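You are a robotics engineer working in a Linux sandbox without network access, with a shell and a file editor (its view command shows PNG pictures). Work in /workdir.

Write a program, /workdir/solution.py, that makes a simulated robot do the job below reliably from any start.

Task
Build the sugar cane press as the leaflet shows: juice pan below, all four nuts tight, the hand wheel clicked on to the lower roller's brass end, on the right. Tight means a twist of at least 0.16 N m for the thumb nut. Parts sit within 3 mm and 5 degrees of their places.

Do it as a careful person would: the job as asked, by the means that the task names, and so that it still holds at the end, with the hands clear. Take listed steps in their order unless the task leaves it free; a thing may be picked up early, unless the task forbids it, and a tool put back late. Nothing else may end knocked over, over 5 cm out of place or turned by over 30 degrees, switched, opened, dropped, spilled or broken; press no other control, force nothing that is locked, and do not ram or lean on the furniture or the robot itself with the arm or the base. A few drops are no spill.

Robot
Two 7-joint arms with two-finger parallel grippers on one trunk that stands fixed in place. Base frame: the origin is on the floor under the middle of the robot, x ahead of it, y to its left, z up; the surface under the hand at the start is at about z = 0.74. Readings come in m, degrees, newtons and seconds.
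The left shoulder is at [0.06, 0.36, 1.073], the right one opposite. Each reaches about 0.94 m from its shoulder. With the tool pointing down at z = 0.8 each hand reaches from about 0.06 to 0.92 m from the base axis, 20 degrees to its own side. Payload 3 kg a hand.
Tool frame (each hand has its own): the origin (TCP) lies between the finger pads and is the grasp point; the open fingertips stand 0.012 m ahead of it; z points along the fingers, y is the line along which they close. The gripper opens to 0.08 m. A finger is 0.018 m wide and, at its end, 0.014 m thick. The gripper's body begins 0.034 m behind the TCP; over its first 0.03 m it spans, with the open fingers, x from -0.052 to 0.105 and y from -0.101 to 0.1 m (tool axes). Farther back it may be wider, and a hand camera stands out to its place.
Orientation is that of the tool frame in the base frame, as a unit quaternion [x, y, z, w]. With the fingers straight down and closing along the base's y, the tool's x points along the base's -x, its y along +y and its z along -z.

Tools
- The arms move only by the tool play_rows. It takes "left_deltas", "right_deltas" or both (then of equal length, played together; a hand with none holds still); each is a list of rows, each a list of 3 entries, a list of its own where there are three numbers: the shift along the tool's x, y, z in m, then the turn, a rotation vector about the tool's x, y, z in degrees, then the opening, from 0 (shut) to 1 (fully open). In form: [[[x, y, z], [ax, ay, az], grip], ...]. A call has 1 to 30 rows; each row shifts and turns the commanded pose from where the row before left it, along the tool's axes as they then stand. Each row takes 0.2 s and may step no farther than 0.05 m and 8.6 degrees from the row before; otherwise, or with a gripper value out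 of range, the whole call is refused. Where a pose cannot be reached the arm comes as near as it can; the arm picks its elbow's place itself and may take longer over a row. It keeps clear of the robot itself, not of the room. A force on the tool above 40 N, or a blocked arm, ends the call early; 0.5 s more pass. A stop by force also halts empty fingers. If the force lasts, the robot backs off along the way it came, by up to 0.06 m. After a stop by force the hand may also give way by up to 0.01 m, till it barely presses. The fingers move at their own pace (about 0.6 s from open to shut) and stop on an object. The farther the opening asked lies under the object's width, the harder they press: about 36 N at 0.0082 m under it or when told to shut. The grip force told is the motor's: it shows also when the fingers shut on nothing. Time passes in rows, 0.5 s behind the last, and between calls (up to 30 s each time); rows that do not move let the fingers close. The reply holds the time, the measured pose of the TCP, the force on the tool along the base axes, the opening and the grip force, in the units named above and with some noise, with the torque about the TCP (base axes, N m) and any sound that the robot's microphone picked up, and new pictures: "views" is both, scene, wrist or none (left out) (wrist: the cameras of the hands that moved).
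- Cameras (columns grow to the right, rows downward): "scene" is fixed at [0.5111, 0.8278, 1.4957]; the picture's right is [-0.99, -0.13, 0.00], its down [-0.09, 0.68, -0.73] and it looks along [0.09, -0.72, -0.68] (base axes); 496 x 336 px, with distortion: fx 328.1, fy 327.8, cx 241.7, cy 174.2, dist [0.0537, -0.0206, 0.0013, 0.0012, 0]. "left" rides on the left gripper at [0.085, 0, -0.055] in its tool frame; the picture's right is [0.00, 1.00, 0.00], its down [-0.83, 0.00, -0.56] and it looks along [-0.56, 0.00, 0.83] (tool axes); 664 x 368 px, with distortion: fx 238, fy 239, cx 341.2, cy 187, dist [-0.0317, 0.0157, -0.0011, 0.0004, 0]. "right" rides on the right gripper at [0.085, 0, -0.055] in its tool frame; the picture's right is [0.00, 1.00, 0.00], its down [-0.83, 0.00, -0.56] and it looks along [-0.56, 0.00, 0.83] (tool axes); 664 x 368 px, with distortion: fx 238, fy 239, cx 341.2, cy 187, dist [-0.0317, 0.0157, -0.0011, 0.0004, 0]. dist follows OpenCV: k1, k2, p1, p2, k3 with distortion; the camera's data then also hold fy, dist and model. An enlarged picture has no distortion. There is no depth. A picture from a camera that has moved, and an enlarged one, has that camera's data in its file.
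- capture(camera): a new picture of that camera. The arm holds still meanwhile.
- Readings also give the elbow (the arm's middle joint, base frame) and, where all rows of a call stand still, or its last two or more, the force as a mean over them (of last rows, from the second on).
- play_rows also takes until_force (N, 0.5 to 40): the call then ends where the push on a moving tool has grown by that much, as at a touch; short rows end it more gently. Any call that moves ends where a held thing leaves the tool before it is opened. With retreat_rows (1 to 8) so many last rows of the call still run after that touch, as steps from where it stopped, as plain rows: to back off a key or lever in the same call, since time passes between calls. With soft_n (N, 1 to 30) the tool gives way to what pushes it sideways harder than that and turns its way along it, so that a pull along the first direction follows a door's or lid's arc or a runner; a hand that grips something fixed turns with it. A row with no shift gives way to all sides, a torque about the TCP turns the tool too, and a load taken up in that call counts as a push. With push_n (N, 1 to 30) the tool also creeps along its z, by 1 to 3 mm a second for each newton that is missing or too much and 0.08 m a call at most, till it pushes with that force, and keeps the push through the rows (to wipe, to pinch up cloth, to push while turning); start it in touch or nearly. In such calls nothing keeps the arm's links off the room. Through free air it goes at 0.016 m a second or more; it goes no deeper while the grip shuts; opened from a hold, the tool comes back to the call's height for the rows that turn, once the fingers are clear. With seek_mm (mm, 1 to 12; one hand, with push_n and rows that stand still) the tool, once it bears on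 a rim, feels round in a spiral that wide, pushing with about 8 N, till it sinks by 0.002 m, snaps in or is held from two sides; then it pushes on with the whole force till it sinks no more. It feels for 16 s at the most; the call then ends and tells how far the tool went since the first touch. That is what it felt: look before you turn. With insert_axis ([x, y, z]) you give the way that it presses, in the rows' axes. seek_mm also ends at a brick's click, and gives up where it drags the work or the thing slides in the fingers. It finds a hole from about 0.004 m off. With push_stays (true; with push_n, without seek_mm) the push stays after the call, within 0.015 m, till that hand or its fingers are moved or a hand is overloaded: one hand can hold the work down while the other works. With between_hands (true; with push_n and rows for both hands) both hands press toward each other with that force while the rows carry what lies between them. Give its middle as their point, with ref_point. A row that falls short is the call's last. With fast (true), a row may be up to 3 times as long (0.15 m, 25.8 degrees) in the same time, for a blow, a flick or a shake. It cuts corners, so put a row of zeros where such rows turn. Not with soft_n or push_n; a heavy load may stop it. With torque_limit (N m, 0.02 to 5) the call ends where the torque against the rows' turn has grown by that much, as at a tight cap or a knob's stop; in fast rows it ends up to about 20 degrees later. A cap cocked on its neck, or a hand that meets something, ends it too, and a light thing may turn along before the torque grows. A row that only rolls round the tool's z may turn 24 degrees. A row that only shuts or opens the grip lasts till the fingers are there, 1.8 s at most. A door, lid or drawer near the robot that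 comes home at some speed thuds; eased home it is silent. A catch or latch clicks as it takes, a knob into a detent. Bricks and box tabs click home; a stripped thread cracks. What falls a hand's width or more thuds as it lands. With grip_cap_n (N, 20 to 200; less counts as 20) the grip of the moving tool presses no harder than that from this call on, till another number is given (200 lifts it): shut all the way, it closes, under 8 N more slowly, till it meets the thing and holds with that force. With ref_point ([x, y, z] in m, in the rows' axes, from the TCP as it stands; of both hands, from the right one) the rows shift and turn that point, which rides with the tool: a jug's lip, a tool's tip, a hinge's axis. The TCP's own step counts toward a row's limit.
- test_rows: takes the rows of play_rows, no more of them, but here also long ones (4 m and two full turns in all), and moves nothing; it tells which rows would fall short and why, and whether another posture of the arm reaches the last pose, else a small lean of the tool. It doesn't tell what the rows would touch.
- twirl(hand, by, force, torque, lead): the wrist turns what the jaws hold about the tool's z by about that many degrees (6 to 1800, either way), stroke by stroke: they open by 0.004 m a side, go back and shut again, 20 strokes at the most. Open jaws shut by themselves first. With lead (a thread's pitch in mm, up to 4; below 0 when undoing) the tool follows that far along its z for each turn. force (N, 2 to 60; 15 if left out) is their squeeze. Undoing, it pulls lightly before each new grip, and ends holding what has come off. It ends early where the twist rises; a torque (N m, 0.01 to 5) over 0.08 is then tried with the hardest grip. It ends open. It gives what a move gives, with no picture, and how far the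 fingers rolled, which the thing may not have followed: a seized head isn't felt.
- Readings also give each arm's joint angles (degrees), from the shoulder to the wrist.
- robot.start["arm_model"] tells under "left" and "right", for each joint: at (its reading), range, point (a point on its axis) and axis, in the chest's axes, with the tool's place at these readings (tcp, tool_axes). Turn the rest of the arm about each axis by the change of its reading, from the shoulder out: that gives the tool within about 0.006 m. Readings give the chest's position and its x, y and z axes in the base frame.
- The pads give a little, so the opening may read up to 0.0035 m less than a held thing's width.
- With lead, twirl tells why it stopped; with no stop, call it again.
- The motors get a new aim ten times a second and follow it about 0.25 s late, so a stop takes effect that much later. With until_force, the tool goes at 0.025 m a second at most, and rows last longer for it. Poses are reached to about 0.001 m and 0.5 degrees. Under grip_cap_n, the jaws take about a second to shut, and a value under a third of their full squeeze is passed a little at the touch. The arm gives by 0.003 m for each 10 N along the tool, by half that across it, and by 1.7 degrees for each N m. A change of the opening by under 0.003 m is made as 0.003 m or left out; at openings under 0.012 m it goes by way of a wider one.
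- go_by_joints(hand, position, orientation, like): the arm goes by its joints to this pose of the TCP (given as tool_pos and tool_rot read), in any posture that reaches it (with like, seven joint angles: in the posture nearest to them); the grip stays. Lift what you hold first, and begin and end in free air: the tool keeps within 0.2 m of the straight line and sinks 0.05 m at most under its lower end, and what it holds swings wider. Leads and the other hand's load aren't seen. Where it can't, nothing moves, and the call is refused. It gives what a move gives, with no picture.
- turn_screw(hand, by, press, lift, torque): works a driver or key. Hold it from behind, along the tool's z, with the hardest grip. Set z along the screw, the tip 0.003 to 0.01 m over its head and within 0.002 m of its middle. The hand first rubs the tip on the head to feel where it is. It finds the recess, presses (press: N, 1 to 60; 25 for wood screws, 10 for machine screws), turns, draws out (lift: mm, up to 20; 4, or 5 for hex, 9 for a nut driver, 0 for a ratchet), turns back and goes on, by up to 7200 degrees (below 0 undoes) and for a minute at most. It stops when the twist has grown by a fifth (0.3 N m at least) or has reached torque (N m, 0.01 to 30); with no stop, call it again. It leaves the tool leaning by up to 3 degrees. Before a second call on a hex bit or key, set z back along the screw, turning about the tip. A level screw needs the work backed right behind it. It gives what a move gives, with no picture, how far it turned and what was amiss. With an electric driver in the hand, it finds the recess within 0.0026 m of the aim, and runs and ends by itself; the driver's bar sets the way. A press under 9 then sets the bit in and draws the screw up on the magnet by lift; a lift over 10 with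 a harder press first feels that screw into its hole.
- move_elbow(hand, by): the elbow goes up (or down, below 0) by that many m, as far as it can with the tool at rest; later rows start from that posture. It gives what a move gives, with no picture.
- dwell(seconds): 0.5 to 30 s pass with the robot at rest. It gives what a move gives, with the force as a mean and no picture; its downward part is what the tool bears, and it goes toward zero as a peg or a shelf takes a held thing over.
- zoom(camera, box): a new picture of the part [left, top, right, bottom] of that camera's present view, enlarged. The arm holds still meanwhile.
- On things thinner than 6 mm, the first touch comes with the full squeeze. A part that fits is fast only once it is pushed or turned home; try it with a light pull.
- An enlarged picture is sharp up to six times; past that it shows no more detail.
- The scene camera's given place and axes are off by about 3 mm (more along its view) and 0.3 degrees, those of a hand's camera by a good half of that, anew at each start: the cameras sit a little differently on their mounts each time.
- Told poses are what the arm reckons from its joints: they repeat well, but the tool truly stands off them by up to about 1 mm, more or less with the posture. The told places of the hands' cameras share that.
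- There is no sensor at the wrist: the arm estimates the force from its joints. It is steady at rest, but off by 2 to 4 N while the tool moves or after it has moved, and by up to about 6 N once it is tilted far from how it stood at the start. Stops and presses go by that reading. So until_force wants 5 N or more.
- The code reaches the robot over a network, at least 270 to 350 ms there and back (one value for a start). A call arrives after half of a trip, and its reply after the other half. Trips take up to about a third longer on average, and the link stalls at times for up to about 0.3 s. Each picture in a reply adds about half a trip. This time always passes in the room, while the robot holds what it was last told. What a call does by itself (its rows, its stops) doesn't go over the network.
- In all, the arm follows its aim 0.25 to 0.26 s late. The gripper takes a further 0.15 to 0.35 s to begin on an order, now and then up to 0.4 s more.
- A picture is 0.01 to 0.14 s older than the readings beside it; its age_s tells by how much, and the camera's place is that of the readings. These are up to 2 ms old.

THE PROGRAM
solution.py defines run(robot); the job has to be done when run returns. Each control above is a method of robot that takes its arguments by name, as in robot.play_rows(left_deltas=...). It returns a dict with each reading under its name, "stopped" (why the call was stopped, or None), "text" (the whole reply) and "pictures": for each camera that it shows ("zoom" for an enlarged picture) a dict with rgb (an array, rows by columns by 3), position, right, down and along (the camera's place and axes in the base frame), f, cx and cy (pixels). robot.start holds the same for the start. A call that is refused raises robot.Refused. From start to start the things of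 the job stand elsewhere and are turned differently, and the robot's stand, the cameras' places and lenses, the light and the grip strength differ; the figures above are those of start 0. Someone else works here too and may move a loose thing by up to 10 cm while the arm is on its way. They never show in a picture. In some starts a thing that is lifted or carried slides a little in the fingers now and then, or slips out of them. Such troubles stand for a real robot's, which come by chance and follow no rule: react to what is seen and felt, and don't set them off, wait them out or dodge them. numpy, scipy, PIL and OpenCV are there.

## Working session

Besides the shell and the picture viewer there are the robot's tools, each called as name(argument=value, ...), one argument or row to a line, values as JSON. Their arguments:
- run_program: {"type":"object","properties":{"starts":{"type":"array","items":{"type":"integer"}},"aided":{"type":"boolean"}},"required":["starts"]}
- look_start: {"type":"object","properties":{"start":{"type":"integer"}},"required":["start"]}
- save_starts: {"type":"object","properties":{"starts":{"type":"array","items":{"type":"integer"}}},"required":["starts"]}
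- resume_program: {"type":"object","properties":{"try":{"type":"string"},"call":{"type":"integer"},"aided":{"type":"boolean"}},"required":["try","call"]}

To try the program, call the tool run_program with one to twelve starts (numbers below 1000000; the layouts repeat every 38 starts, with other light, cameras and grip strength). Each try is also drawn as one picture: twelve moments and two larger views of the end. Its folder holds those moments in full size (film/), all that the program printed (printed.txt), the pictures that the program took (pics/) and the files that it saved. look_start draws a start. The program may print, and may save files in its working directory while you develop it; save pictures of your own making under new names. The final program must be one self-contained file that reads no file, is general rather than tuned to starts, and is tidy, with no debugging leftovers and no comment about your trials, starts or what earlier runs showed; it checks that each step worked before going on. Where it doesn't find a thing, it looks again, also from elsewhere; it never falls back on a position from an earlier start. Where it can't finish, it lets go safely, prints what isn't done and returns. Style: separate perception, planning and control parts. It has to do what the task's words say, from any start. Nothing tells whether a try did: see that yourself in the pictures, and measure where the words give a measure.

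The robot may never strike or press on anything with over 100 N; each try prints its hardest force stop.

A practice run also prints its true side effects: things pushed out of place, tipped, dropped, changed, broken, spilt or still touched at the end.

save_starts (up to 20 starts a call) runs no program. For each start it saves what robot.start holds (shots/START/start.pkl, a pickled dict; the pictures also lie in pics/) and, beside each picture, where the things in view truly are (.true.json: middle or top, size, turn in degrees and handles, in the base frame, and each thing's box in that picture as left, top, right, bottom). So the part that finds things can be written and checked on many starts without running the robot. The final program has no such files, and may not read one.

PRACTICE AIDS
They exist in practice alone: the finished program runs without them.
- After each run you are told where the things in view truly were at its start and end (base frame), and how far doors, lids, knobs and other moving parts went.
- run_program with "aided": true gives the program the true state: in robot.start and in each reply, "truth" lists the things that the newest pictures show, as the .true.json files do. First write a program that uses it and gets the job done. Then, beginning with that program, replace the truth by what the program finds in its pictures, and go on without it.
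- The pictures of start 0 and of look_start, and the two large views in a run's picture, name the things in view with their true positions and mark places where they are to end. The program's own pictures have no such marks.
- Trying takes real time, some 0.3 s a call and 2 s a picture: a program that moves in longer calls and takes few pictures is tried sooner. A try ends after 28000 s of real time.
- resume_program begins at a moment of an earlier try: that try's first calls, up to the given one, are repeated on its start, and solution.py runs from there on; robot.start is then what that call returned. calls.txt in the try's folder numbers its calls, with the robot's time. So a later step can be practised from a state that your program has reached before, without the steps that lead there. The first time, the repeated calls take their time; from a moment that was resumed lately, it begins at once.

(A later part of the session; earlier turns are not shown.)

```bash
cd /workdir; ls; ls dev; wc -l src/*.py; cat dev/build.sh dev/full.sh dev/resume.sh; cat dev/hooks.py dev/full.py
```

```text
dev
pics
runs
shots
solution.py
src
start0
all.sh
build.sh
cal_frame.py
cal_frame2.py
cal_parts.py
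colstat.py
dt.py
eng0.py
ev.sh
full.py
full.sh
hooks.py
lastpics.py
layouts.pkl
layouts.py
lg.sh
lib.py
mk.sh
mon.sh
mont.py
pic.py
probe_lib.py
resume.sh
st.py
t_bias.py
t_bias2.py
t_calwheel.py
t_det.py
t_diag.py
t_fit030.py
t_held030.py
t_lens.py
t_plan.py
t_plan2.py
t_plan3.py
t_seat.py
t_wheel.py
t_why.py
top.py
vt.py
    99 src/a_geometry.py
   215 src/b_parts.py
   502 src/c_perception.py
   674 src/d_planning.py
   165 src/e_control.py
   481 src/f_job.py
  2136 total
#!/bin/bash
# build.sh [extra dev file]: src -> solution.py
cd /workdir; cat src/[a-z]_*.py > dev/lib.py; cat src/[a-z]_*.py "$@" > solution.py
#!/bin/bash
cd /workdir; cat dev/hooks.py dev/full.py > /tmp/y.py; dev/build.sh /tmp/y.py; python -c "import solution"
#!/bin/bash
# resume.sh state.pkl  < body of run(robot) using job, robot
cd /workdir
{ cat dev/hooks.py; python - "$1" <<'PY'
import sys,base64,zlib
print("import zlib\nSTATE="+repr(base64.b64encode(zlib.compress(open(sys.argv[1],'rb').read())).decode()))
print("def run(robot):\n    robot=Spy(robot); job=revive(robot,pickle.loads(zlib.decompress(base64.b64decode(STATE)))); watch(job)\n    L,R=job.hands['left'],job.hands['right']")
PY
sed 's/^/    /'; } > /tmp/y.py
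dev/build.sh /tmp/y.py; python -c "import solution"; ls -la solution.py


# ======================= DEV HOOKS =======================
import pickle, base64, time, copy, traceback
np.set_printoptions(precision=4, suppress=True, linewidth=200)
def P6(pose): return f"{np.round(pose[:3,3]*1e3,1)}mm {np.round(rotation_vector(pose),2)}deg"
def draw(view, solids, pose, name):
    im = view.rgb.copy()
    for V, *_ in solids:
        h = cv2.convexHull(np.clip(view.project(carry(pose, V))[0], -2e4, 2e4).astype(np.float32))
        cv2.polylines(im, [np.round(h * 16).astype(np.int32)], True, (255, 0, 255), 1, cv2.LINE_AA, 4)
    cv2.imwrite(name + '.jpg', im[..., ::-1])
_vi = View.__init__
def _view_init(self, picture, *a):
    _vi(self, picture, *a); self.rgb = picture['rgb']; self.args = a; self.n = Spy.n
View.__init__ = _view_init
class Spy:
    n = 0
    def __init__(s, robot): s.robot = robot; s.start = robot.start; s.log = open('log.txt', 'a'); s.truth = {}; s.last = None
    def __getattr__(s, name):
        f = getattr(s.robot, name)
        def call(**k):
            r = f(**k); s.last = r if name != 'test_rows' else s.last
            Spy.n += 1
            if name in ('test_rows', 'zoom', 'capture') and 'short' not in r['text']: return r
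            h = 'left' if ('left_deltas' in k or 'left' in (k.get('hand'), k.get('camera'))) else 'right'
            opts = {a: b for a, b in k.items() if 'deltas' not in a}
            extra = {a: b for a, b in r.items() if not a.startswith(('left_', 'right_', 'chest')) and a not in ('text', 'pictures', 'truth', 'clock', 'stopped') and 'joints allow' not in a}
            print(Spy.n, r.get('clock'), name, h, len(k.get(h + '_deltas', [])), opts, r.get(h + '_tool_pos'), 'F', r.get(h + '_force'), 'M', r.get(h + '_moment'), 'w', r.get(h + '_grip_width'), r.get(h + '_grip_force'),
                  'J', r.get(h + '_joint angles'), r.get('stopped') or '', extra or '', file=s.log, flush=True)
            return r
        return call
KINDS = {k.name: k for k in LOOSE_KINDS}
def dump(job, name):
    st = dict(frame=job.scene.frame, wall=job.scene.wall, fixed=[np.float32(f) for f in job.scene.fixed], ground=np.float32(job.scene.ground), busy=job.busy, leaflet=job.leaflet, n=Spy.n,
              things=[(t.kind.name, t.pose, t.sureness, t.seated) for t in job.scene.things], stands={k.name: np.float32(b) for k, b in job.scene.stands.items()}, arms=job.planner.arms and {s: a.__dict__ for s, a in job.planner.arms.items()},
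              hands={s: {**{k: v for k, v in h.__dict__.items() if k not in ('robot', 'arm', 'load', 'lens')}, 'lens': {k: v for k, v in h.lens.items() if k != 'rgb'},
                         'load': h.load and (h.load.kind.name, h.load.pose)} for s, h in job.hands.items()})
    pickle.dump(st, open(f'state_{Spy.n:03d}_{name}.pkl', 'wb'))
def revive(robot, st):
    job = Job.__new__(Job); job.scene = sc = Scene(); arms = {}
    for s, d in st['arms'].items(): arms[s] = Arm.__new__(Arm); arms[s].__dict__.update(d)
    sc.frame, sc.wall, sc.fixed, sc.ground = st['frame'], st['wall'], [np.float64(f) for f in st['fixed']], np.float64(st['ground'])
    sc.things = [Thing(KINDS[k], *a) for k, *a in st['things']]; sc.stands = {KINDS[k]: np.float64(b) for k, b in st['stands'].items()}
    job.planner = Planner(arms, sc); job.busy, job.leaflet = st['busy'], st['leaflet']; job.hands = {}; Spy.n = st['n']
    for s, d in st['hands'].items():
        h = job.hands[s] = Hand.__new__(Hand); h.__dict__.update(d); h.robot, h.arm = robot, arms[s]; h.sounds = ''
        h.lens = {**d['lens'], 'rgb': np.zeros((368, 664, 3), np.uint8)}
        h.load = d['load'] and Load(KINDS[d['load'][0]], d['load'][1])
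    return job
def say(*a): print(Spy.n, *a); print('#', *a, file=open('log.txt', 'a'))
def note(*a): print('#', Spy.n, *a, file=open('log.txt', 'a'))
def wrapm(cls, name, after=None, before=None):
    f = getattr(cls, name) if isinstance(cls, type) else cls[name]
    def g(*a, **k):
        b = before(*a, **k) if before else None
        r = f(*a, **k)
        if after: after(r, b, *a, **k)
        return r
    if isinstance(cls, type): setattr(cls, name, g)
    else: cls[name] = g
LAST = {}
def watch(job):
    def after_fit(r, b, views, solids, *a, **k): LAST['fit'] = (views, solids, r)
    wrapm(globals(), 'fit', after_fit)
    def after_sight(r, b, job, hand):
        v, solids, res = LAST['fit']; draw(v[0], solids[-3:] if hand.load.kind is WHEEL else solids, res.pose, f'held_{Spy.n:03d}'); old = hand.load.pose
        d = placed(r @ inverse(old), r[:3, 3] - old[:3, 3]); here = (hand.pose @ old)[:3, 3]
        T = sorted(tr(hand.robot.last, hand.load.kind.name), key=lambda t: np.linalg.norm(t[0] - here))[:1]
        pickle.dump(dict(kind=hand.load.kind.name, load=old, pose=hand.pose, truth=T, args=v[0].args, told=v[0].told), open(f'held_{Spy.n:03d}.pkl', 'wb'))
        note('held', hand.load.kind.name, P6(d), {k: round(x, 2) for k, x in res.agreement.items()}, hand.width, 'true', [(np.round((t[0] - here) @ hand.pose[:3, :3] * 1e3, 1).tolist(), t[1], t[2]) for t in T])
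    wrapm(Job, 'sight_load', after_sight)
    def after_cal(r, b, job, hand): note('cal', hand.side, P6(hand.correction), P6(hand.frame), LAST['fit'][2].agreement)
    wrapm(Job, 'calibrate', after_cal)
    def after_survey(r, b, job):
        note('survey', [(t.kind.name[:3], *np.round(t.position[:2], 3).tolist(), round(float(t.sureness), 2)) for t in job.scene.things], 'leaflet', job.leaflet is not None and P6(job.leaflet)); dump(job, 'survey')
    wrapm(Job, 'survey', after_survey)
    wrapm(Job, 'install', lambda r, b, job, kind, seat: (note('installed', r, kind.name, 'cpu', round(time.process_time()), 'true', tr(job.hands['left'].robot.last, kind.name, (job.scene.frame @ seat)[:3, 3]), (job.scene.frame @ seat)[:3, 3]), dump(job, kind.name[:3])))
    def before_recover(job):
        h = job.hands[job.busy]; note('RECOVER', traceback.format_exc().strip().splitlines()[-1][19:]); dump(job, 'trouble'); return h.load and h.load.kind.name
    def after_recover(r, name, job):
        if name and 'truth' in job.hands['left'].robot.start:
            h = job.hands[job.busy]; note('NOW', name, tr(h.robot.capture(camera='scene'), name), tr(h.robot.capture(camera=h.side), name))
    wrapm(Job, 'recover', after_recover, before_recover)
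    wrapm(Job, 'take', before=lambda job, t: note('take', t.side, t.thing.kind.name, t.thing.position, 'to', t.put.part[:3, 3], round(t.take.cost, 1), round(t.put.cost, 1)))
    wrapm(Job, 'lower', lambda r, b, job, hand, tool, *a: note('lowered', hand.load.kind.name, np.round((hand.pose - tool)[:3, 3] * 1e3, 1)))
def tr(r, name='thumb nut', near=None):
    return [(t['centre'], t['yaw'], t['tilt']) for t in r.get('truth', []) if t['name'] == name and (near is None or np.linalg.norm(np.subtract(t['centre'], near)) < 0.04)]
def extra(r): return {a: str(b)[:75] for a, b in r.items() if not a.startswith(('left_', 'right_', 'chest', 'stopped in')) and 'joints allow' not in a and a not in ('text', 'pictures', 'truth') and b is not None}
def state(hand, tag, ref=None):
    say(tag, 'pos', np.round((hand.pose[:3, 3] - (0 if ref is None else ref)) * 1e3, 1), 'F', hand.force, 'M', hand.robot.last.get(hand.side + '_moment'), 'w', hand.width, 'J7', hand.joints[6], extra(hand.robot.last))
_run = run
def run(robot):
    watch(None); _run(Spy(robot))
```

```bash
cd /workdir; cat src/a_geometry.py src/b_parts.py
```

```text
"""Builds the sugar cane press in the order of its leaflet.

Parts of this file: geometry, perception, planning, control and the job itself.
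Lengths are in metres and angles in degrees; a pose is a 4 x 4 matrix.
"""
import contextlib
import functools
import itertools
from dataclasses import dataclass, replace

import cv2
import numpy as np
from scipy.optimize import least_squares
from scipy.spatial import cKDTree
from scipy.spatial.transform import Rotation

# ============================================================================
# Geometry
# ============================================================================

X, Y, Z = np.eye(3)


def shift(x=0.0, y=0.0, z=0.0):
    pose = np.eye(4)
    pose[:3, 3] = x, y, z
    return pose


def turn(axis, degrees=1.0):
    pose = np.eye(4)
    pose[:3, :3] = cv2.Rodrigues(np.radians(degrees) * np.asarray(axis, float))[0]
    return pose


def placed(pose, position):
    """The same orientation at another position."""
    pose = pose.copy()
    pose[:3, 3] = position
    return pose


def moved(pose, step):
    """The same orientation after a step in the base frame."""
    return placed(pose, pose[:3, 3] + step)


def inverse(pose):
    result = np.eye(4)
    result[:3, :3] = pose[:3, :3].T
    result[:3, 3] = -pose[:3, :3].T @ pose[:3, 3]
    return result


def carry(pose, points):
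    return np.asarray(points, float) @ pose[:3, :3].T + pose[:3, 3]


def rotation_vector(matrix):
    return Rotation.from_matrix(matrix[:3, :3]).as_rotvec(degrees=True)


def angle_between(a, b):
    return np.degrees(np.arctan2(np.linalg.norm(np.cross(a, b)), np.dot(a, b)))


def distance(a, b):
    return np.linalg.norm(a[:3, 3] - b[:3, 3])


def swing(a, b):
    """The angle between two orientations."""
    return np.degrees(np.arccos(np.clip((np.sum(a[:3, :3] * b[:3, :3]) - 1) / 2, -1, 1)))


def blend(a, b, part):
    """The pose that lies that part of the way from a to b."""
    return placed(a @ turn(rotation_vector(inverse(a) @ b), part), a[:3, 3] + (b[:3, 3] - a[:3, 3]) * part)


def bearing_of(vector):
    return np.degrees(np.arctan2(vector[1], vector[0]))


def wrap(degrees):
    return (degrees + 180.0) % 360.0 - 180.0


def box(x, y, z):
    """Corners of a box, given its two limits on each axis."""
    return np.array(list(itertools.product(x, y, z)), float)


def lathe(axis, profile, centre=(0, 0, 0), sides=32):
    """Corners of a convex round solid; profile lists (place on the axis, radius)."""
    u, v = np.roll(axis, 1), np.roll(axis, 2)
    angles = np.linspace(0, 2 * np.pi, sides, endpoint=False)
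    circle = np.outer(np.cos(angles), u) + np.outer(np.sin(angles), v)
    return np.vstack([centre + axis * at + radius * circle for at, radius in profile])


# ============================================================================
# The press and its parts
#
# Axes of the frame and of every seated part: x away from the robot, y to the
# left along the rollers, z up. The frame's origin lies on the table.
# ============================================================================

TABLE = 0.74
PLATE_TOP = 0.012
PEDESTAL_TOP = 0.070
STUD_TOP = 0.187
STUD_X, STUD_Y, STUD_RADIUS = 0.030, 0.062, 0.004
BOTTOM_HEIGHT, SPACER_HEIGHT, CLAMP_HEIGHT = 0.022, 0.050, 0.032
LOWER_AXIS = PEDESTAL_TOP + BOTTOM_HEIGHT
UPPER_AXIS = LOWER_AXIS + SPACER_HEIGHT
CLAMP_TOP = UPPER_AXIS + CLAMP_HEIGHT
NUT_HEIGHT, NUT_RADIUS = 0.017, 0.0136
NUT_PITCH = 1.25   # millimetres
ROLLER_RADIUS, SHOULDER, BRASS_END = 0.022, 0.082, 0.102
RIM, RIM_TUBE, HUB_RADIUS, HUB_FACE, CAP_FACE = 0.0523, 0.0062, 0.0123, 0.014, 0.0157
PAN_X, PAN_Y, PAN_HEIGHT = 0.075, 0.049, 0.030
LEAFLET_WIDTH, LEAFLET_DEPTH, LEAFLET_HEIGHT = 0.42, 0.155, 0.265
SIDES = (-1, 1)


@dataclass(eq=False)
class Kind:
    """A sort of part: what a camera sees of it, and the room that it takes."""
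    name: str
    count: int
    shade: str          # the colour by which it is searched for
    solids: list        # (corners of a convex piece, its colour)
    balls: np.ndarray   # rows of x, y, z, radius that cover its surface
    rests: list         # poses in which it can lie on the table, the usual one first
    size: float         # its narrow side as seen from above

    @property
    def corners(self):
        return np.vstack([corners for corners, _ in self.solids])

    @property
    def length(self):
        return np.ptp(self.corners, axis=0).max()


@dataclass(eq=False)
class Thing:
    kind: Kind
    pose: np.ndarray
    sureness: float = 1.0
    seated: bool = False

    @property
    def position(self):
        return self.pose[:3, 3]

    def balls(self):
        return carry_balls(self.pose, self.kind.balls)


def carry_balls(pose, balls):
    return np.column_stack([carry(pose, balls[:, :3]), balls[:, 3]])


def rod(start, end, radius, gap=0.004):
    count = int(np.linalg.norm(np.subtract(end, start)) / gap) + 2
    return np.column_stack([np.linspace(start, end, count), np.full(count, radius)])


def shell(x, y, z, gap=0.005):
    """Balls of no size over the faces of a box."""
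    ticks = [np.linspace(low, high, int(abs(high - low) / gap) + 2) for low, high in (x, y, z)]
    grid = np.array(list(itertools.product(*ticks)))
    outer = np.isin(grid[:, 0], x) | np.isin(grid[:, 1], y) | np.isin(grid[:, 2], z)
    return np.column_stack([grid[outer], np.zeros(outer.sum())])


def resting(solids, *turns):
    """The poses in which a shape, turned in these ways, just touches the table."""
    corners = np.vstack([corners for corners, _ in solids])
    return [moved(pose, -Z * carry(pose, corners)[:, 2].min()) for pose in turns]


UPRIGHT, UPSIDE_DOWN, ON_SIDE, ON_END = np.eye(4), turn(X, 180), turn(X, 90), turn(Y, 90)


def stud_tip(x, y):
    profile = [(STUD_TOP - 0.0138, 0.0041), (STUD_TOP - 0.0015, 0.0041), (STUD_TOP - 0.0005, 0.0033)]
    return lathe(Z, profile, (x, y, 0), 16)


def make_frame():
    """Its edges are rounded, so the green solids are a little smaller than the room that it takes."""
    solids = [(box((-0.0872, 0.0872), (-0.0842, 0.0842), (0, 0.0107)), "green")]
    balls = [shell((-0.088, 0.088), (-0.085, 0.085), (0, PLATE_TOP), gap=0.012)]
    for side in SIDES:
        lug = (-0.0112, 0.0112), (side * 0.0842, side * 0.1061), (0, 0.005)
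        solids += [(box((-0.0442, 0.0442), (side * 0.054, side * 0.072), (0.0107, 0.066)), "green"), (box(*lug), "green")]
        balls += [shell((-0.045, 0.045), (side * 0.052, side * 0.072), (PLATE_TOP, PEDESTAL_TOP)), shell(*lug)]
        for end in SIDES:
            x, y = end * STUD_X, side * STUD_Y
            solids.append((stud_tip(x, y), "grey"))
            balls.append(rod((x, y, PEDESTAL_TOP), (x, y, STUD_TOP - 0.003), STUD_RADIUS))
    return Kind("frame", 1, "green", solids, np.vstack(balls), [UPRIGHT], 0.17)


def make_bearing(name, height, shade, notched_below, notched_above):
    top, bleed = height / 2, 0 if shade == "white" else 0.00025   # light eats into the outline of a dark part
    across, waist = (bleed - 0.01, 0.01 - bleed), (-top + 0.007 * notched_below, top - 0.007 * notched_above)
    solids = [(box((end * 0.009, end * (0.042 - bleed)), across, (-top, top)), shade) for end in SIDES]
    solids.append((box((-0.009, 0.009), across, waist), shade))
    solids += [(lathe(Z, [(face * top, 0.00475 - bleed / 2)], (end * STUD_X, 0, 0), 24), "hole") for end in SIDES for face in SIDES]
    turns = [UPRIGHT, ON_SIDE, ON_END] + [UPSIDE_DOWN] * (notched_below != notched_above)
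    return Kind(name, 2, shade, solids, shell((-0.042, 0.042), (-0.01, 0.01), (-top, top)), resting(solids, *turns), 0.02)


def make_roller(name, driven):
    """Polished flanks mirror the table, so the grey part is slimmer than the roller."""
    right = SHOULDER if driven else 0.076
    solids = [(lathe(Y, [(-0.0495, 0.0185), (0.0495, 0.0185)], sides=16), "grey"),
              (lathe(Y, [(-right, 0.0065), (0.076, 0.0065)], sides=16), "grey")]
    balls = [rod((0, -0.072, 0), (0, 0.072, 0), 0.008)]
    for angle in range(0, 360, 20):
        balls.append(carry_balls(turn(Y, angle), rod((0, -0.05, ROLLER_RADIUS), (0, 0.05, ROLLER_RADIUS), 0, 0.007)))
    if driven:
        profile = [(-SHOULDER, 0.0055), (0.002 - BRASS_END, 0.0055), (-BRASS_END, 0.004)]
        solids.append((lathe(Y, profile, sides=16), "brass"))
        balls.append(rod((0, -0.076, 0), (0, 0.005 - BRASS_END, 0), 0.007))
    rests = [shift(z=0.030), shift(z=ROLLER_RADIUS)]
    return Kind(name, 1, "grey", solids, np.vstack(balls), rests, 0.037)


def make_nut():
    top = NUT_HEIGHT / 2
    solids = [(lathe(Z, [(0.005 - top, 0.0131), (top, 0.0131)]), "brass"),
              (lathe(Z, [(-top, 0.0081), (0.005 - top, 0.0081)], sides=16), "brass"),
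              *((lathe(Z, [(face * top, 0.0042)], sides=24), "hole") for face in SIDES)]
    rim = lathe(Z, [(-0.003, 0.014), (top, 0.014), (top, 0.007), (-top, 0.009)], sides=16)
    rests = resting(solids, UPRIGHT, UPSIDE_DOWN, ON_END, turn(Y, 45))
    return Kind("thumb nut", 4, "brass", solids, np.column_stack([rim, np.zeros(len(rim))]), rests, 0.027)


def make_wheel():
    section = lathe(X, [(0, RIM_TUBE)], (0, 0, RIM), 12)
    solids = [(np.vstack([carry(turn(Y, angle), section), carry(turn(Y, angle + 12), section)]), "red")
              for angle in range(0, 360, 12)]
    spoke = lathe(Z, [(HUB_RADIUS, 0.004), (RIM, 0.004)], sides=8)
    solids += [(carry(turn(Y, angle), spoke), "red") for angle in range(0, 360, 60)]
    solids.append((lathe(Y, [(-0.011, HUB_RADIUS), (HUB_FACE, HUB_RADIUS)], sides=24), "red"))
    solids.append((lathe(Y, [(-0.011, 0.008), (-CAP_FACE, 0.008)], sides=24), "brass"))
    rim, web = lathe(Y, [(0, RIM)], sides=72), lathe(Y, [(0, 0.025), (0, 0.038)], sides=24)
    balls = np.vstack([np.column_stack([rim, np.full(len(rim), RIM_TUBE + 0.0007)]),
                       np.column_stack([web, np.full(len(web), 0.004)]),
                       rod((0, -0.004, 0), (0, 0.002, 0), 0.0135)])
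    return Kind("hand wheel", 1, "red", solids, balls, [shift(z=0.0645), *resting(solids, turn(X, -90), ON_SIDE)], 0.013)


def make_pan():
    top = PAN_HEIGHT / 2
    mouth = np.vstack([lathe(Z, [(top, 0.01)], (end * (PAN_X - 0.01), side * (PAN_Y - 0.01), 0), 16)
                       for end in SIDES for side in SIDES])
    balls = shell((-PAN_X, PAN_X), (-PAN_Y, PAN_Y), (-top, top))
    rim = (np.abs(balls[:, 0]) == PAN_X) | (np.abs(balls[:, 1]) == PAN_Y)
    return Kind("juice pan", 1, "grey", [(mouth, "grey")], balls[rim | (balls[:, 2] == -top)], [shift(z=top)], 0.098)


def make_leaflet():
    half = LEAFLET_WIDTH / 2
    corners = np.array([(x, y, z) for x, z in ((0, 0), (LEAFLET_DEPTH, LEAFLET_HEIGHT)) for y in (-half, half)])
    lines = [rod((0, y, 0), (LEAFLET_DEPTH, y, LEAFLET_HEIGHT), 0.004, 0.015) for y in np.linspace(-half, half, 29)]
    stand = [rod((0.19, y, 0), (0.19, y, 0.2), 0.01, 0.02) for y in (-half, half)]
    return Kind("leaflet", 1, "grey", [(corners, "grey")], np.vstack(lines + stand), [UPRIGHT], 0.2)


FRAME = make_frame()
LEAFLET = make_leaflet()
PAN = make_pan()
BOTTOM = make_bearing("bottom bearing", BOTTOM_HEIGHT, "white", False, True)
SPACER = make_bearing("spacer bearing", SPACER_HEIGHT, "blue", True, True)
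CLAMP = make_bearing("clamp bearing", CLAMP_HEIGHT, "black", True, False)
DRIVE_ROLLER = make_roller("drive roller", True)
PLAIN_ROLLER = make_roller("plain roller", False)
NUT = make_nut()
WHEEL = make_wheel()
BEARINGS = (BOTTOM, SPACER, CLAMP)
ROLLERS = (DRIVE_ROLLER, PLAIN_ROLLER)
LOOSE_KINDS = (PAN, WHEEL, *ROLLERS, *BEARINGS, NUT)

# What a part stands in at the start, in the part's own axes.
STANDS = {WHEEL: shell((-0.05, 0.05), (-0.035, 0.035), (-0.065, -0.031), gap=0.008),
          **dict.fromkeys(ROLLERS, shell((-0.028, 0.028), (-0.06, 0.06), (-0.030, -0.017), gap=0.008))}

# The hand, in tool axes: the camera's mount, and boxes and rods round what can touch.
CAMERA = shift(0.085, 0, -0.055) @ turn(Y, -34.29) @ turn(Z, 90)
FLANGE = 0.207
HAND_BOXES = [
    ((-0.021, 0.021), (-0.103, 0.103), (-0.060, -0.034)),
    ((-0.029, 0.029), (-0.103, 0.103), (-0.150, -0.060)),
    ((-0.047, 0.047), (-0.047, 0.047), (-0.150, -0.100)),
    ((0.0, 0.092), (-0.030, 0.030), (-0.150, -0.108)),
    ((-0.053, -0.025), (-0.045, 0.045), (-0.086, -0.044)),
]
HAND_RODS = [
    ((0.093, -0.002, -0.067), (0.093, 0.002, -0.067), 0.019),
    ((0.084, 0, -0.073), (0.030, 0, -0.094), 0.0065),
    ((0, 0, -0.160), (0, 0, -0.240), 0.052),
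]


def finger_boxes(opening):
    steps = (0.0095, 0.0145, (-0.010, 0.012)), (0.011, 0.021, (-0.017, -0.010)), (0.012, 0.027, (-0.034, -0.017))
    return [((-wide, wide), tuple(sorted((side * opening / 2, side * (opening / 2 + thick)))), along)
            for side in SIDES for wide, thick, along in steps]
```

```bash
cd /workdir; cat src/c_perception.py
```

```text
# ============================================================================
# Perception
# ============================================================================

# Colours as (log red/green, log blue/green), reckoned from that of the table.
PALETTE = {"wood": (0.0, 0.0), "grey": (-0.21, 0.38), "green": (-0.72, 0.07), "blue": (-0.58, 0.81),
           "red": (0.72, 0.27), "brass": (0.06, -0.50), "clay": (0.33, 0.03)}


def tones(rgb):
    """Two colour ratios and the brightness of each pixel, all as logarithms."""
    level = np.log(cv2.GaussianBlur(rgb.astype(np.float32), (0, 0), 0.8) + 4)
    return np.dstack([level[..., 0] - level[..., 1], level[..., 2] - level[..., 1], level[..., 1]])


def table_tone(rgb):
    """The tone of the wooden table in a wide picture; it serves as the white balance."""
    tone = tones(rgb).reshape(-1, 3)
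    warmth = tone[:, 0] - tone[:, 1]
    low, high = np.percentile(warmth, [60, 90])
    return np.median(tone[(warmth >= low) & (warmth <= high)], axis=0)


def ramp(values, low, high):
    return np.clip((values - low) / (high - low), 0, 1)


def fill(mask, pixels):
    corners = cv2.convexHull(np.clip(pixels, -2e4, 2e4).astype(np.float32))
    cv2.fillConvexPoly(mask, np.round(corners * 16).astype(np.int32), 1, shift=4)
    return mask


def grown(mask, pixels):
    size = 2 * int(round(pixels)) + 1
    return cv2.dilate(mask, cv2.getStructuringElement(cv2.MORPH_ELLIPSE, (size, size)))


class View:
    """One undistorted picture of a hand's camera, with what hides parts of it."""

    def __init__(self, picture, correction, wood, opening):
        self.focal = picture["f"]
        self.centre = np.array([picture["cx"], picture["cy"]])
        self.told = shift(*picture["position"])
        axes = np.column_stack([picture["right"], picture["down"], picture["along"]])
        self.told[:3, :3] = Rotation.from_matrix(axes).as_matrix()
        self.pose = self.told @ correction
        self.tool = self.told @ inverse(CAMERA)
        self.tone = tones(picture["rgb"]) - np.float32(wood)
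        self.shape = self.tone.shape[:2]
        self.shades = self._shades()
        self.hidden = np.zeros(self.shape, np.uint8)
        for limits in finger_boxes(opening):
            self.hide(carry(self.tool, box(*limits)), 0.001)

    def _shades(self):
        """For each colour, how surely every pixel has it."""
        red, blue, light = (self.tone[..., channel] for channel in range(3))
        near = {name: np.exp(-np.minimum(((red - a) ** 2 + (blue - b) ** 2) / 0.05, 60))
                for name, (a, b) in PALETTE.items()}
        total = sum(near.values())
        shades = {name: value / total for name, value in near.items()}
        weight = cv2.blur(shades["wood"], (121, 121)) + 0.02
        self.light = light - cv2.blur(shades["wood"] * light, (121, 121)) / weight
        plain = shades["grey"] + shades["wood"]
        shades["white"] = np.maximum(shades["grey"] * ramp(self.light, -0.35, -0.1), plain * ramp(self.light, 0.35, 0.55))
        shades["black"] = np.maximum(shades["grey"] * ramp(-self.light, -0.05, 0.15), plain * ramp(-self.light, 0.6, 0.9))
        glare = ramp(self.light, 0.3, 0.5) * ramp(-blue, -0.3, -0.2)
        shades["brass"] = np.maximum(shades["brass"], glare)
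        shades["hole"] = -1.5 * light
        return shades

    def colour(self, shade):
        return np.where(self.hidden, np.float32(UNSEEN), self.shades[shade])

    def project(self, points, pose=None):
        """Pixels and depths of points given in the base frame."""
        local = carry(inverse(self.pose if pose is None else pose), np.atleast_2d(points))
        depth = np.maximum(local[:, 2], 0.005)
        return local[:, :2] / depth[:, None] * self.focal + self.centre, depth

    def on_level(self, pixels, height):
        """Where the rays through these pixels meet a level plane."""
        flat = (np.atleast_2d(pixels) - self.centre) / self.focal
        rays = np.column_stack([flat, np.ones(len(flat))]) @ self.pose[:3, :3].T
        reach = (height - self.pose[2, 3]) / np.minimum(rays[:, 2], -0.05)
        return self.pose[:3, 3] + rays * reach[:, None]

    def scale(self, point):
        """Pixels per metre at a point."""
        return self.focal / self.project(point)[1][0]

    def hide(self, corners, margin):
        pixels, depth = self.project(corners)
        if depth.min() > 0.01:
            self.hidden |= grown(fill(np.zeros(self.shape, np.uint8), pixels), margin * self.focal / depth.mean() + 1)

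    def shows(self, pixels):
        column, row = np.round(np.clip(pixels, -1e4, 1e4)).astype(int).T
        seen = (column > 2) & (column < self.shape[1] - 3) & (row > 2) & (row < self.shape[0] - 3)
        seen[seen] = self.hidden[row[seen], column[seen]] == 0
        return seen

    def read(self, image, pixels):
        grid = np.float32(pixels).reshape(len(pixels), -1, 2)
        values = cv2.remap(image, grid[..., 0], grid[..., 1], cv2.INTER_LINEAR, borderMode=cv2.BORDER_REPLICATE)
        return values.reshape(np.shape(pixels)[:-1])

    def share(self, shade, points):
        """The mean sureness of a colour over those of the points that are in sight."""
        pixels = self.project(points)[0]
        pixels = pixels[self.shows(pixels)]
        return float(self.read(self.shades[shade], pixels).mean()) if len(pixels) else 0.0


# ---- Fitting a known shape to the edges in pictures -------------------------

@dataclass
class Edges:
    """Points on a shape's outline, and where a picture shows an edge beside each."""
    points: np.ndarray    # in the shape's own axes
    pixels: np.ndarray
    normals: np.ndarray
    metres: np.ndarray    # the size of a pixel there
    miss: np.ndarray      # pixels from the outline to the edge; infinite where none is seen
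    shades: np.ndarray


@dataclass
class Fit:
    pose: np.ndarray
    correction: np.ndarray
    agreement: dict       # per colour: the share of the outline that lies on an edge

    @property
    def score(self):
        return float(np.mean(list(self.agreement.values()))) if self.agreement else 0.0


def facing(solids, pose, camera):
    """The solids without those holes that are turned away from the camera."""
    eye = carry(inverse(pose), camera[:3, 3])
    return [(corners, shade) for corners, shade in solids
            if shade != "hole" or angle_between(Z * corners[0, 2], eye - corners[0]) < 70]


def trace(view, camera, solids, pose, reach):
    """Searches the picture across the outline of the solids, up to reach metres each way."""
    solids = facing(solids, pose, camera)
    projected = [view.project(carry(pose, corners), camera) for corners, _ in solids]
    cover = {}
    for (_, shade), (pixels, _) in zip(solids, projected):
        fill(cover.setdefault(shade, np.zeros(view.shape, np.uint8)), pixels)
    pieces = []
    for (corners, shade), (pixels, depth) in zip(solids, projected):
        first = cv2.convexHull(pixels.astype(np.float32), returnPoints=False)[:, 0]
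        second = np.roll(first, -1)
        sides = pixels[second] - pixels[first]
        lengths = np.linalg.norm(sides, axis=1) + 1e-9
        starts = np.concatenate([[0], np.cumsum(lengths)])
        stations = np.arange(1, starts[-1], np.clip(starts[-1] / 60, 1.5, 5))
        side = np.searchsorted(starts, stations, side="right") - 1
        part = (stations - starts[side]) / lengths[side]
        spots = pixels[first[side]] + sides[side] * part[:, None]
        normals = np.column_stack([sides[side, 1], -sides[side, 0]]) / lengths[side, None]
        outside = spots + 2.5 * normals
        keep = view.shows(outside) & view.shows(spots - 2.5 * normals)
        column, row = np.round(outside[keep]).astype(int).T
        keep[keep] = cover[shade][row, column] == 0
        if not keep.any():
            continue
        a, b, part, spots, normals = first[side[keep]], second[side[keep]], part[keep], spots[keep], normals[keep]
        part = part * depth[a] / (part * depth[a] + (1 - part) * depth[b])
        metres = depth.mean() / view.focal
        miss = nearest_edge(view, shade, spots, normals, np.clip(reach / metres, 2.5, 60))
        pieces.append((corners[a] + (corners[b] - corners[a]) * part[:, None],
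                       spots + normals * np.where(np.isfinite(miss), miss, 0)[:, None], normals,
                       np.full(len(spots), metres), miss, np.full(len(spots), shade, "U8")))
    return Edges(*map(np.concatenate, zip(*pieces))) if pieces else None


def nearest_edge(view, shade, spots, normals, reach):
    """How far along each normal the colour falls off most steeply."""
    steps = np.arange(-np.ceil(reach) - 2, np.ceil(reach) + 2.1, 0.5)
    profile = view.read(view.shades[shade], spots[:, None] + normals[:, None] * steps[None, :, None])
    fall, steps = profile[:, :-6] - profile[:, 6:], steps[3:-3]
    best = np.argmax(np.minimum(fall, 0.6 + 0.2 * fall) * np.exp(-0.5 * (steps / reach) ** 2), axis=1)
    peak = fall[np.arange(len(best)), best]
    weight = np.clip(fall - 0.5 * peak[:, None], 0, None) * (np.abs(steps - steps[best, None]) < 3)
    middle = (weight * steps).sum(axis=1) / (weight.sum(axis=1) + 1e-9)
    return np.where(peak > 0.15, middle, np.inf)


def fit(views, solids, pose, freedom, reaches, axes=np.eye(3), camera_freedom=None):
    """Moves a shape till its outline lies on the edges in the views.

    freedom holds how far it may plausibly shift along and turn about the axes;
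    with camera_freedom, the camera's seat on its mount is fitted as well.
    """
    spread = np.concatenate([freedom, np.zeros(6) if camera_freedom is None else camera_freedom])
    free = np.flatnonzero(spread)

    def unpack(values):
        change = np.zeros(12)
        change[free] = values * spread[free]
        result = placed(turn(axes @ change[3:6]) @ pose, pose[:3, 3] + axes @ change[:3])
        return result, shift(*change[6:9]) @ turn(change[9:])

    def traces(values, reach):
        guess, correction = unpack(values)
        found = [(view, trace(view, view.pose @ correction, solids, guess, reach)) for view in views]
        return [(view, edges) for view, edges in found if edges is not None]

    def misses(values, found, reach):
        guess, correction = unpack(values)
        errors = []
        for view, edges in found:
            pixels = view.project(carry(guess, edges.points), view.pose @ correction)[0]
            error = ((pixels - edges.pixels) * edges.normals).sum(axis=1)
            errors.append((error / np.maximum(reach / 3 / edges.metres, 0.5))[np.isfinite(edges.miss)])
        error = np.concatenate(errors)
        return np.concatenate([0.5 * np.sign(error) * np.sqrt(np.log1p(error ** 2)), values])

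    values = np.zeros(len(free))
    for reach in reaches:
        found = traces(values, reach)
        if found:
            values = least_squares(misses, values, args=(found, reach), max_nfev=8).x
    found = [edges for _, edges in traces(values, 0.001)]
    agreement = {}
    if found:
        close = np.concatenate([np.abs(edges.miss) < np.maximum(1.3, 0.0006 / edges.metres) for edges in found])
        shades = np.concatenate([edges.shades for edges in found])
        agreement = {str(shade): float(close[shades == shade].mean()) for shade in np.unique(shades)}
    return Fit(*unpack(values), agreement)


# ---- Searching a picture for parts -------------------------------------------

UNSEEN = 0.3   # how surely a hidden pixel is taken to have any colour
LEAST_OVERLAP = {"green": 0.4, "grey": 0.5, "white": 0.5, "blue": 0.5, "black": 0.5, "brass": 0.4, "red": 0.35}


def silhouette(view, kind, pose, corner=(0, 0), shape=None, shades=None):
    mask = np.zeros(shape or view.shape, np.uint8)
    for corners, shade in kind.solids:
        if shade in (shades or (kind.shade,)):
            fill(mask, view.project(carry(pose, corners))[0] - corner)
    return mask


def stencil(mask, margin):
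    """Weights that sum to one on a silhouette and to minus one on a band round it."""
    band = grown(mask, margin) - mask
    return np.float32(mask / max(mask.sum(), 1) - band / max(band.sum(), 1))


def seeds(view, kind, shade):
    """Places in the picture where enough of the kind's colour lies together."""
    middle = view.on_level(view.centre, TABLE)[0]
    size = max(kind.size * view.scale(middle), 3.0)
    dense = cv2.blur(shade, (int(size) | 1, int(size) | 1))
    if kind is WHEEL:
        dense = cv2.blur(shade, (int(7 * size) | 1, int(7 * size) | 1)) * 5
    extent = kind.length * view.scale(middle)
    places = []
    while len(places) < 14:
        _, peak, _, pixel = cv2.minMaxLoc(dense)
        if peak < 0.45:
            break
        places.append(np.array(pixel, float))
        cv2.circle(dense, pixel, int(max(0.5 * extent, size)), 0, -1)
    return places


def match(view, kind, seed, rest):
    """The best overlap with its colour of the kind's silhouette in a rest near a seed, and that pose."""
    extent, level = kind.length, TABLE + rest[2, 3]
    place = view.on_level(seed, level)[0]
    scale = min(view.scale(place), 300 / extent)
    half, slack = int((0.75 * extent + 0.01) * scale) + 3, int(0.55 * extent * scale) + 2
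    move = np.float32([[1, 0, half + slack - seed[0]], [0, 1, half + slack - seed[1]]])
    patch = cv2.warpAffine(view.colour(kind.shade), move, (2 * (half + slack) + 1,) * 2, borderValue=UNSEEN)
    options = []
    for heading in range(0, 180, 10):
        pose = placed(turn(Z, heading) @ rest, place)
        mask = silhouette(view, kind, pose, seed - half, (2 * half + 1,) * 2)
        _, score, _, spot = cv2.minMaxLoc(cv2.matchTemplate(patch, stencil(mask, max(0.006 * scale, 2)), cv2.TM_CCORR))
        options.append((score, placed(pose, view.on_level(seed + spot - slack, level)[0])))
    return max(options, key=lambda option: option[0])


def overlap(view, kind, pose):
    """How well the kind's silhouette at a pose covers its colour and no more, from -1 to 1."""
    margin = np.clip(0.005 * view.scale(pose[:3, 3]), 2, 15)
    return float((stencil(silhouette(view, kind, pose), margin) * view.colour(kind.shade)).sum())


def in_sight(view, kind, pose):
    return view.shows(view.project(carry(pose, kind.balls[::3, :3]))[0]).mean()


def holes(view, kind, pose):
    """For each hole in sight: how much darker it is than the face round it, and how light that face is."""
    found = []
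    for corners, shade in facing(kind.solids, pose, view.pose):
        middle = corners.mean(axis=0)
        inner, outer = (view.project(carry(pose, middle + (corners - middle) * size))[0] for size in (0.4, 1.6))
        if shade == "hole" and view.shows(inner).all():
            face = np.median(view.read(view.light, outer))
            found.append((face - np.mean(view.read(view.light, inner)), face))
    return np.reshape(found, (-1, 2))


def brass_share(view, kind, pose):
    corners = next(corners for corners, shade in kind.solids if shade == "brass")
    middle = corners.mean(axis=0)
    return view.share("brass", carry(pose, middle + 0.5 * (corners - middle)))


def fit_on_table(views, kind, pose):
    """Fits a part that keeps its rest. A wheel in its holder may lean and roll a little."""
    stands = kind is WHEEL and abs(pose[2, 1]) < 0.5
    spins = kind is not NUT or abs(pose[2, 2]) < 0.9
    axes = turn(Z, bearing_of(pose[:3, 1]))[:3, :3]
    return fit(views, kind.solids, pose, (0.02, 0.02, 0, 2 * stands, 2 * stands, 15 * spins), (0.008, 0.004, 0.0015), axes)


def fit_in_hand(view, kind, pose):
    """The pose of a held part, which may have slid and swung between the pads."""
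    freedom = (0.003, 0.0003, 0.003, 0, 2, 0) if kind is NUT else (0.003, 0.0005, 0.003, 0.5, 4, 0.2)
    return fit([view], kind.solids, pose, freedom, (0.006, 0.003, 0.0015, 0.001), view.tool[:3, :3]).pose


def fit_pan(view, seat, frame):
    """The pose of the pan on the frame's plate, where pedestals and studs hide some of it."""
    for corners, _ in FRAME.solids:
        if corners[:, 2].max() > PAN_HEIGHT:
            view.hide(carry(frame, corners), 0.002)
    return fit([view], PAN.solids, seat, (0.004, 0.003, 0, 0, 0, 3), (0.006, 0.003, 0.0015, 0.001)).pose


def confirm(view, kind, pose):
    """Fits a part near a pose on the table and checks its telling marks; gives a Thing or None."""
    pose = fit_on_table([view], kind, pose).pose
    sureness, marks = overlap(view, kind, pose), holes(view, kind, pose)
    if sureness < LEAST_OVERLAP[kind.shade]:
        return None
    if len(marks):
        contrast, face = marks[:, 0].min(), marks[:, 1].mean()
        if contrast < 0.15 or (abs(pose[2, 2]) > 0.9 and ((kind is BOTTOM and face < 0.15) or (kind is CLAMP and face > 0))):
            return None
    elif kind in (*BEARINGS, NUT):
        sureness /= 2
    steepness = (view.pose[2, 3] - pose[2, 3]) / distance(pose, view.pose)
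    return Thing(kind, pose, sureness * in_sight(view, kind, pose) ** 4 * steepness)


def identify(view, kind, pose):
    """Tells from the brass on a rough find which roller it is and which way round a part lies."""
    if kind in ROLLERS or kind is WHEEL:
        marked = WHEEL if kind is WHEEL else DRIVE_ROLLER
        pose = fit_on_table([view], WHEEL if kind is WHEEL else PLAIN_ROLLER, pose).pose
        ends = pose, placed(turn(Z, 180) @ pose, pose[:3, 3])
        pose = max(ends, key=lambda option: brass_share(view, marked, option))
        if brass_share(view, marked, pose) > 0.3:
            kind = marked
        elif kind is WHEEL:
            pose = max(ends, key=lambda option: option[:3, 1] @ (view.pose - option)[:3, 3])
        elif view.shows(view.project(carry(pose, [(0, side * 0.095, 0) for side in SIDES]))[0]).all():
            kind = PLAIN_ROLLER
        else:
            return None
    return confirm(view, kind, pose)


def is_present(view, kind, pose):
    """Whether a part's colour fills its outline, as far as that is in sight."""
    mask = silhouette(view, kind, pose) > view.hidden
    return not mask.any() or view.shades[kind.shade][mask].mean() > 0.45


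def is_gone(view, thing):
    """Whether the view shows bare table where the thing was."""
    if in_sight(view, thing.kind, thing.pose) < 0.9:
        return False
    mask = silhouette(view, thing.kind, thing.pose) > 0
    return view.shades["wood"][mask].mean() > 0.75 and view.shades[thing.kind.shade][mask].mean() < 0.2


def table_mask(view):
    wood = np.uint8(view.shades["wood"] > 0.6)
    wood = cv2.morphologyEx(wood, cv2.MORPH_OPEN, np.ones((9, 9), np.uint8))
    rows, columns = np.nonzero(wood)
    if len(rows) < 100:
        return np.ones(view.shape, np.uint8)
    return grown(fill(np.zeros(view.shape, np.uint8), np.column_stack([columns, rows])), 6)


def rough_finds(view, kind, ground, rests):
    """Poses, the likeliest first, at which the picture may show a part of this kind on that ground."""
    options = [max((match(view, kind, seed, rest) for rest in rests), key=lambda option: option[0])
               for seed in seeds(view, kind, view.colour(kind.shade) * ground)]
    return [pose for score, pose in sorted(options, key=lambda option: -option[0]) if score > 0.8 * LEAST_OVERLAP[kind.shade]]


def search(view, kinds):
    """All parts of these kinds that the view shows in their usual rests."""
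    finds = []
    ground = table_mask(view) * (1 - view.hidden)
    for kind in kinds:
        if kind is PLAIN_ROLLER and DRIVE_ROLLER in kinds:
            continue
        for pose in rough_finds(view, kind, ground, kind.rests[:1]):
            pixel = view.project(pose[:3, 3])[0]
            thing = view.shows(pixel)[0] and ground[int(pixel[0, 1]), int(pixel[0, 0])] and identify(view, kind, pose)
            if thing:
                finds.append(thing)
                covered = silhouette(view, thing.kind, thing.pose, shades=(kind.shade, "brass"))
                ground = ground * (1 - grown(covered, 4 if kind is WHEEL else 2))
    return finds


def evidence(view, kind, pose):
    """How much of a picture a pose explains: its colour under the silhouette, its holes and its brass."""
    area = (silhouette(view, kind, pose) * (2 * view.colour(kind.shade) - 1)).sum() / view.scale(pose[:3, 3]) ** 2
    marks = np.clip(holes(view, kind, pose)[:, 0], -0.2, 0.4).sum()
    if kind in (DRIVE_ROLLER, WHEEL):
        marks += brass_share(view, kind, pose)
    return area / (kind.size * kind.length) + 0.5 * marks


def recognise(views, kind, point):
    """Finds from close views in which of its rests a part lies near a point; gives a Thing or None."""
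    options, first = [], views[0]
    for rest in kind.rests:
        pose = match(first, kind, first.project(point)[0][0], rest)[1]
        for end in (0, 180):
            result = fit_on_table(views, kind, placed(turn(Z, end) @ pose, pose[:3, 3]))
            options.append((np.mean([evidence(view, kind, result.pose) for view in views]) + result.score, result.pose))
    pose = max(options, key=lambda option: option[0])[1]
    return max(filter(None, (identify(view, kind, pose) for view in views)), key=lambda thing: thing.sureness, default=None)


def leaflet_foot(view, frame):
    """Points on the line where the leaflet stands on the table behind the frame."""
    paper = np.uint8((view.shades["grey"] > 0.6) & (view.light > -0.1) & (view.hidden == 0))
    size = int(0.008 * view.scale(frame[:3, 3])) | 1
    paper = cv2.morphologyEx(paper, cv2.MORPH_OPEN, np.ones((size, size), np.uint8))
    count, labels = cv2.connectedComponents(paper)
    best = np.zeros((0, 3))
    for label in range(1, count):
        rows, columns = np.nonzero(labels == label)
        points = view.on_level(np.column_stack([columns, rows]), TABLE)
        near, ahead = points[:, 0].min(), frame[0, 3]
        foot = points[points[:, 0] < near + 0.045]
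        if (ahead + 0.12 < near < ahead + 0.32 and len(rows) > len(best) and np.ptp(foot[:, 1]) > 0.17
                and abs(np.median(foot[:, 1]) - frame[1, 3]) < 0.3):
            best = foot
    return best


def locate_leaflet(views, frame):
    """The leaflet's pose, or None where no view shows it."""
    feet = np.vstack([leaflet_foot(view, frame) for view in views])
    if len(feet) == 0:
        return None
    left, right = np.percentile(feet[:, 1], [99.8, 0.2])
    options = [fit(views, LEAFLET.solids, shift(np.percentile(feet[:, 0], 15), middle, TABLE),
                   (0.03, 0.05, 0, 0, 0, 5), (0.03, 0.015, 0.006, 0.003))
               for middle in (left - LEAFLET_WIDTH / 2, right + LEAFLET_WIDTH / 2)]
    return max(options, key=lambda option: option.score).pose


# ---- The table itself ----------------------------------------------------------

GROUND_STEP = 0.015


def read_ground(views, frame, known):
    """Points of the table that are bare, and balls round whatever stands on it besides the known groups of balls."""
    xs, ys = np.arange(-0.40, 0.30, GROUND_STEP), np.arange(-0.80, 0.80, GROUND_STEP)
    points = frame[:3, 3] * (1, 1, 0) + np.array([(x, y, TABLE) for x in xs for y in ys])
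    seen, bare = np.zeros((2, len(points)), bool)
    for view in views:
        pixels = view.project(points)[0]
        wood = view.read(view.shades["wood"], pixels) > 0.5
        covered = np.zeros(view.shape, np.uint8)
        for balls in known:
            fill(covered, view.project(balls[:, :3])[0])
        shown = view.shows(pixels)
        bare |= shown & wood
        seen |= shown & (view.read(grown(covered, 5), pixels) == 0)
    grid = bare.reshape(len(xs), len(ys))
    on_table = np.maximum.accumulate(grid, axis=0)
    strange = np.uint8(seen.reshape(grid.shape) & ~grid & on_table)
    strange = cv2.morphologyEx(strange, cv2.MORPH_OPEN, np.ones((3, 3), np.uint8)).ravel() > 0
    layers = [np.column_stack([points[strange] + Z * height, np.full(strange.sum(), 0.012)]) for height in (0.02, 0.05, 0.08)]
    return points[bare], np.vstack(layers)
```

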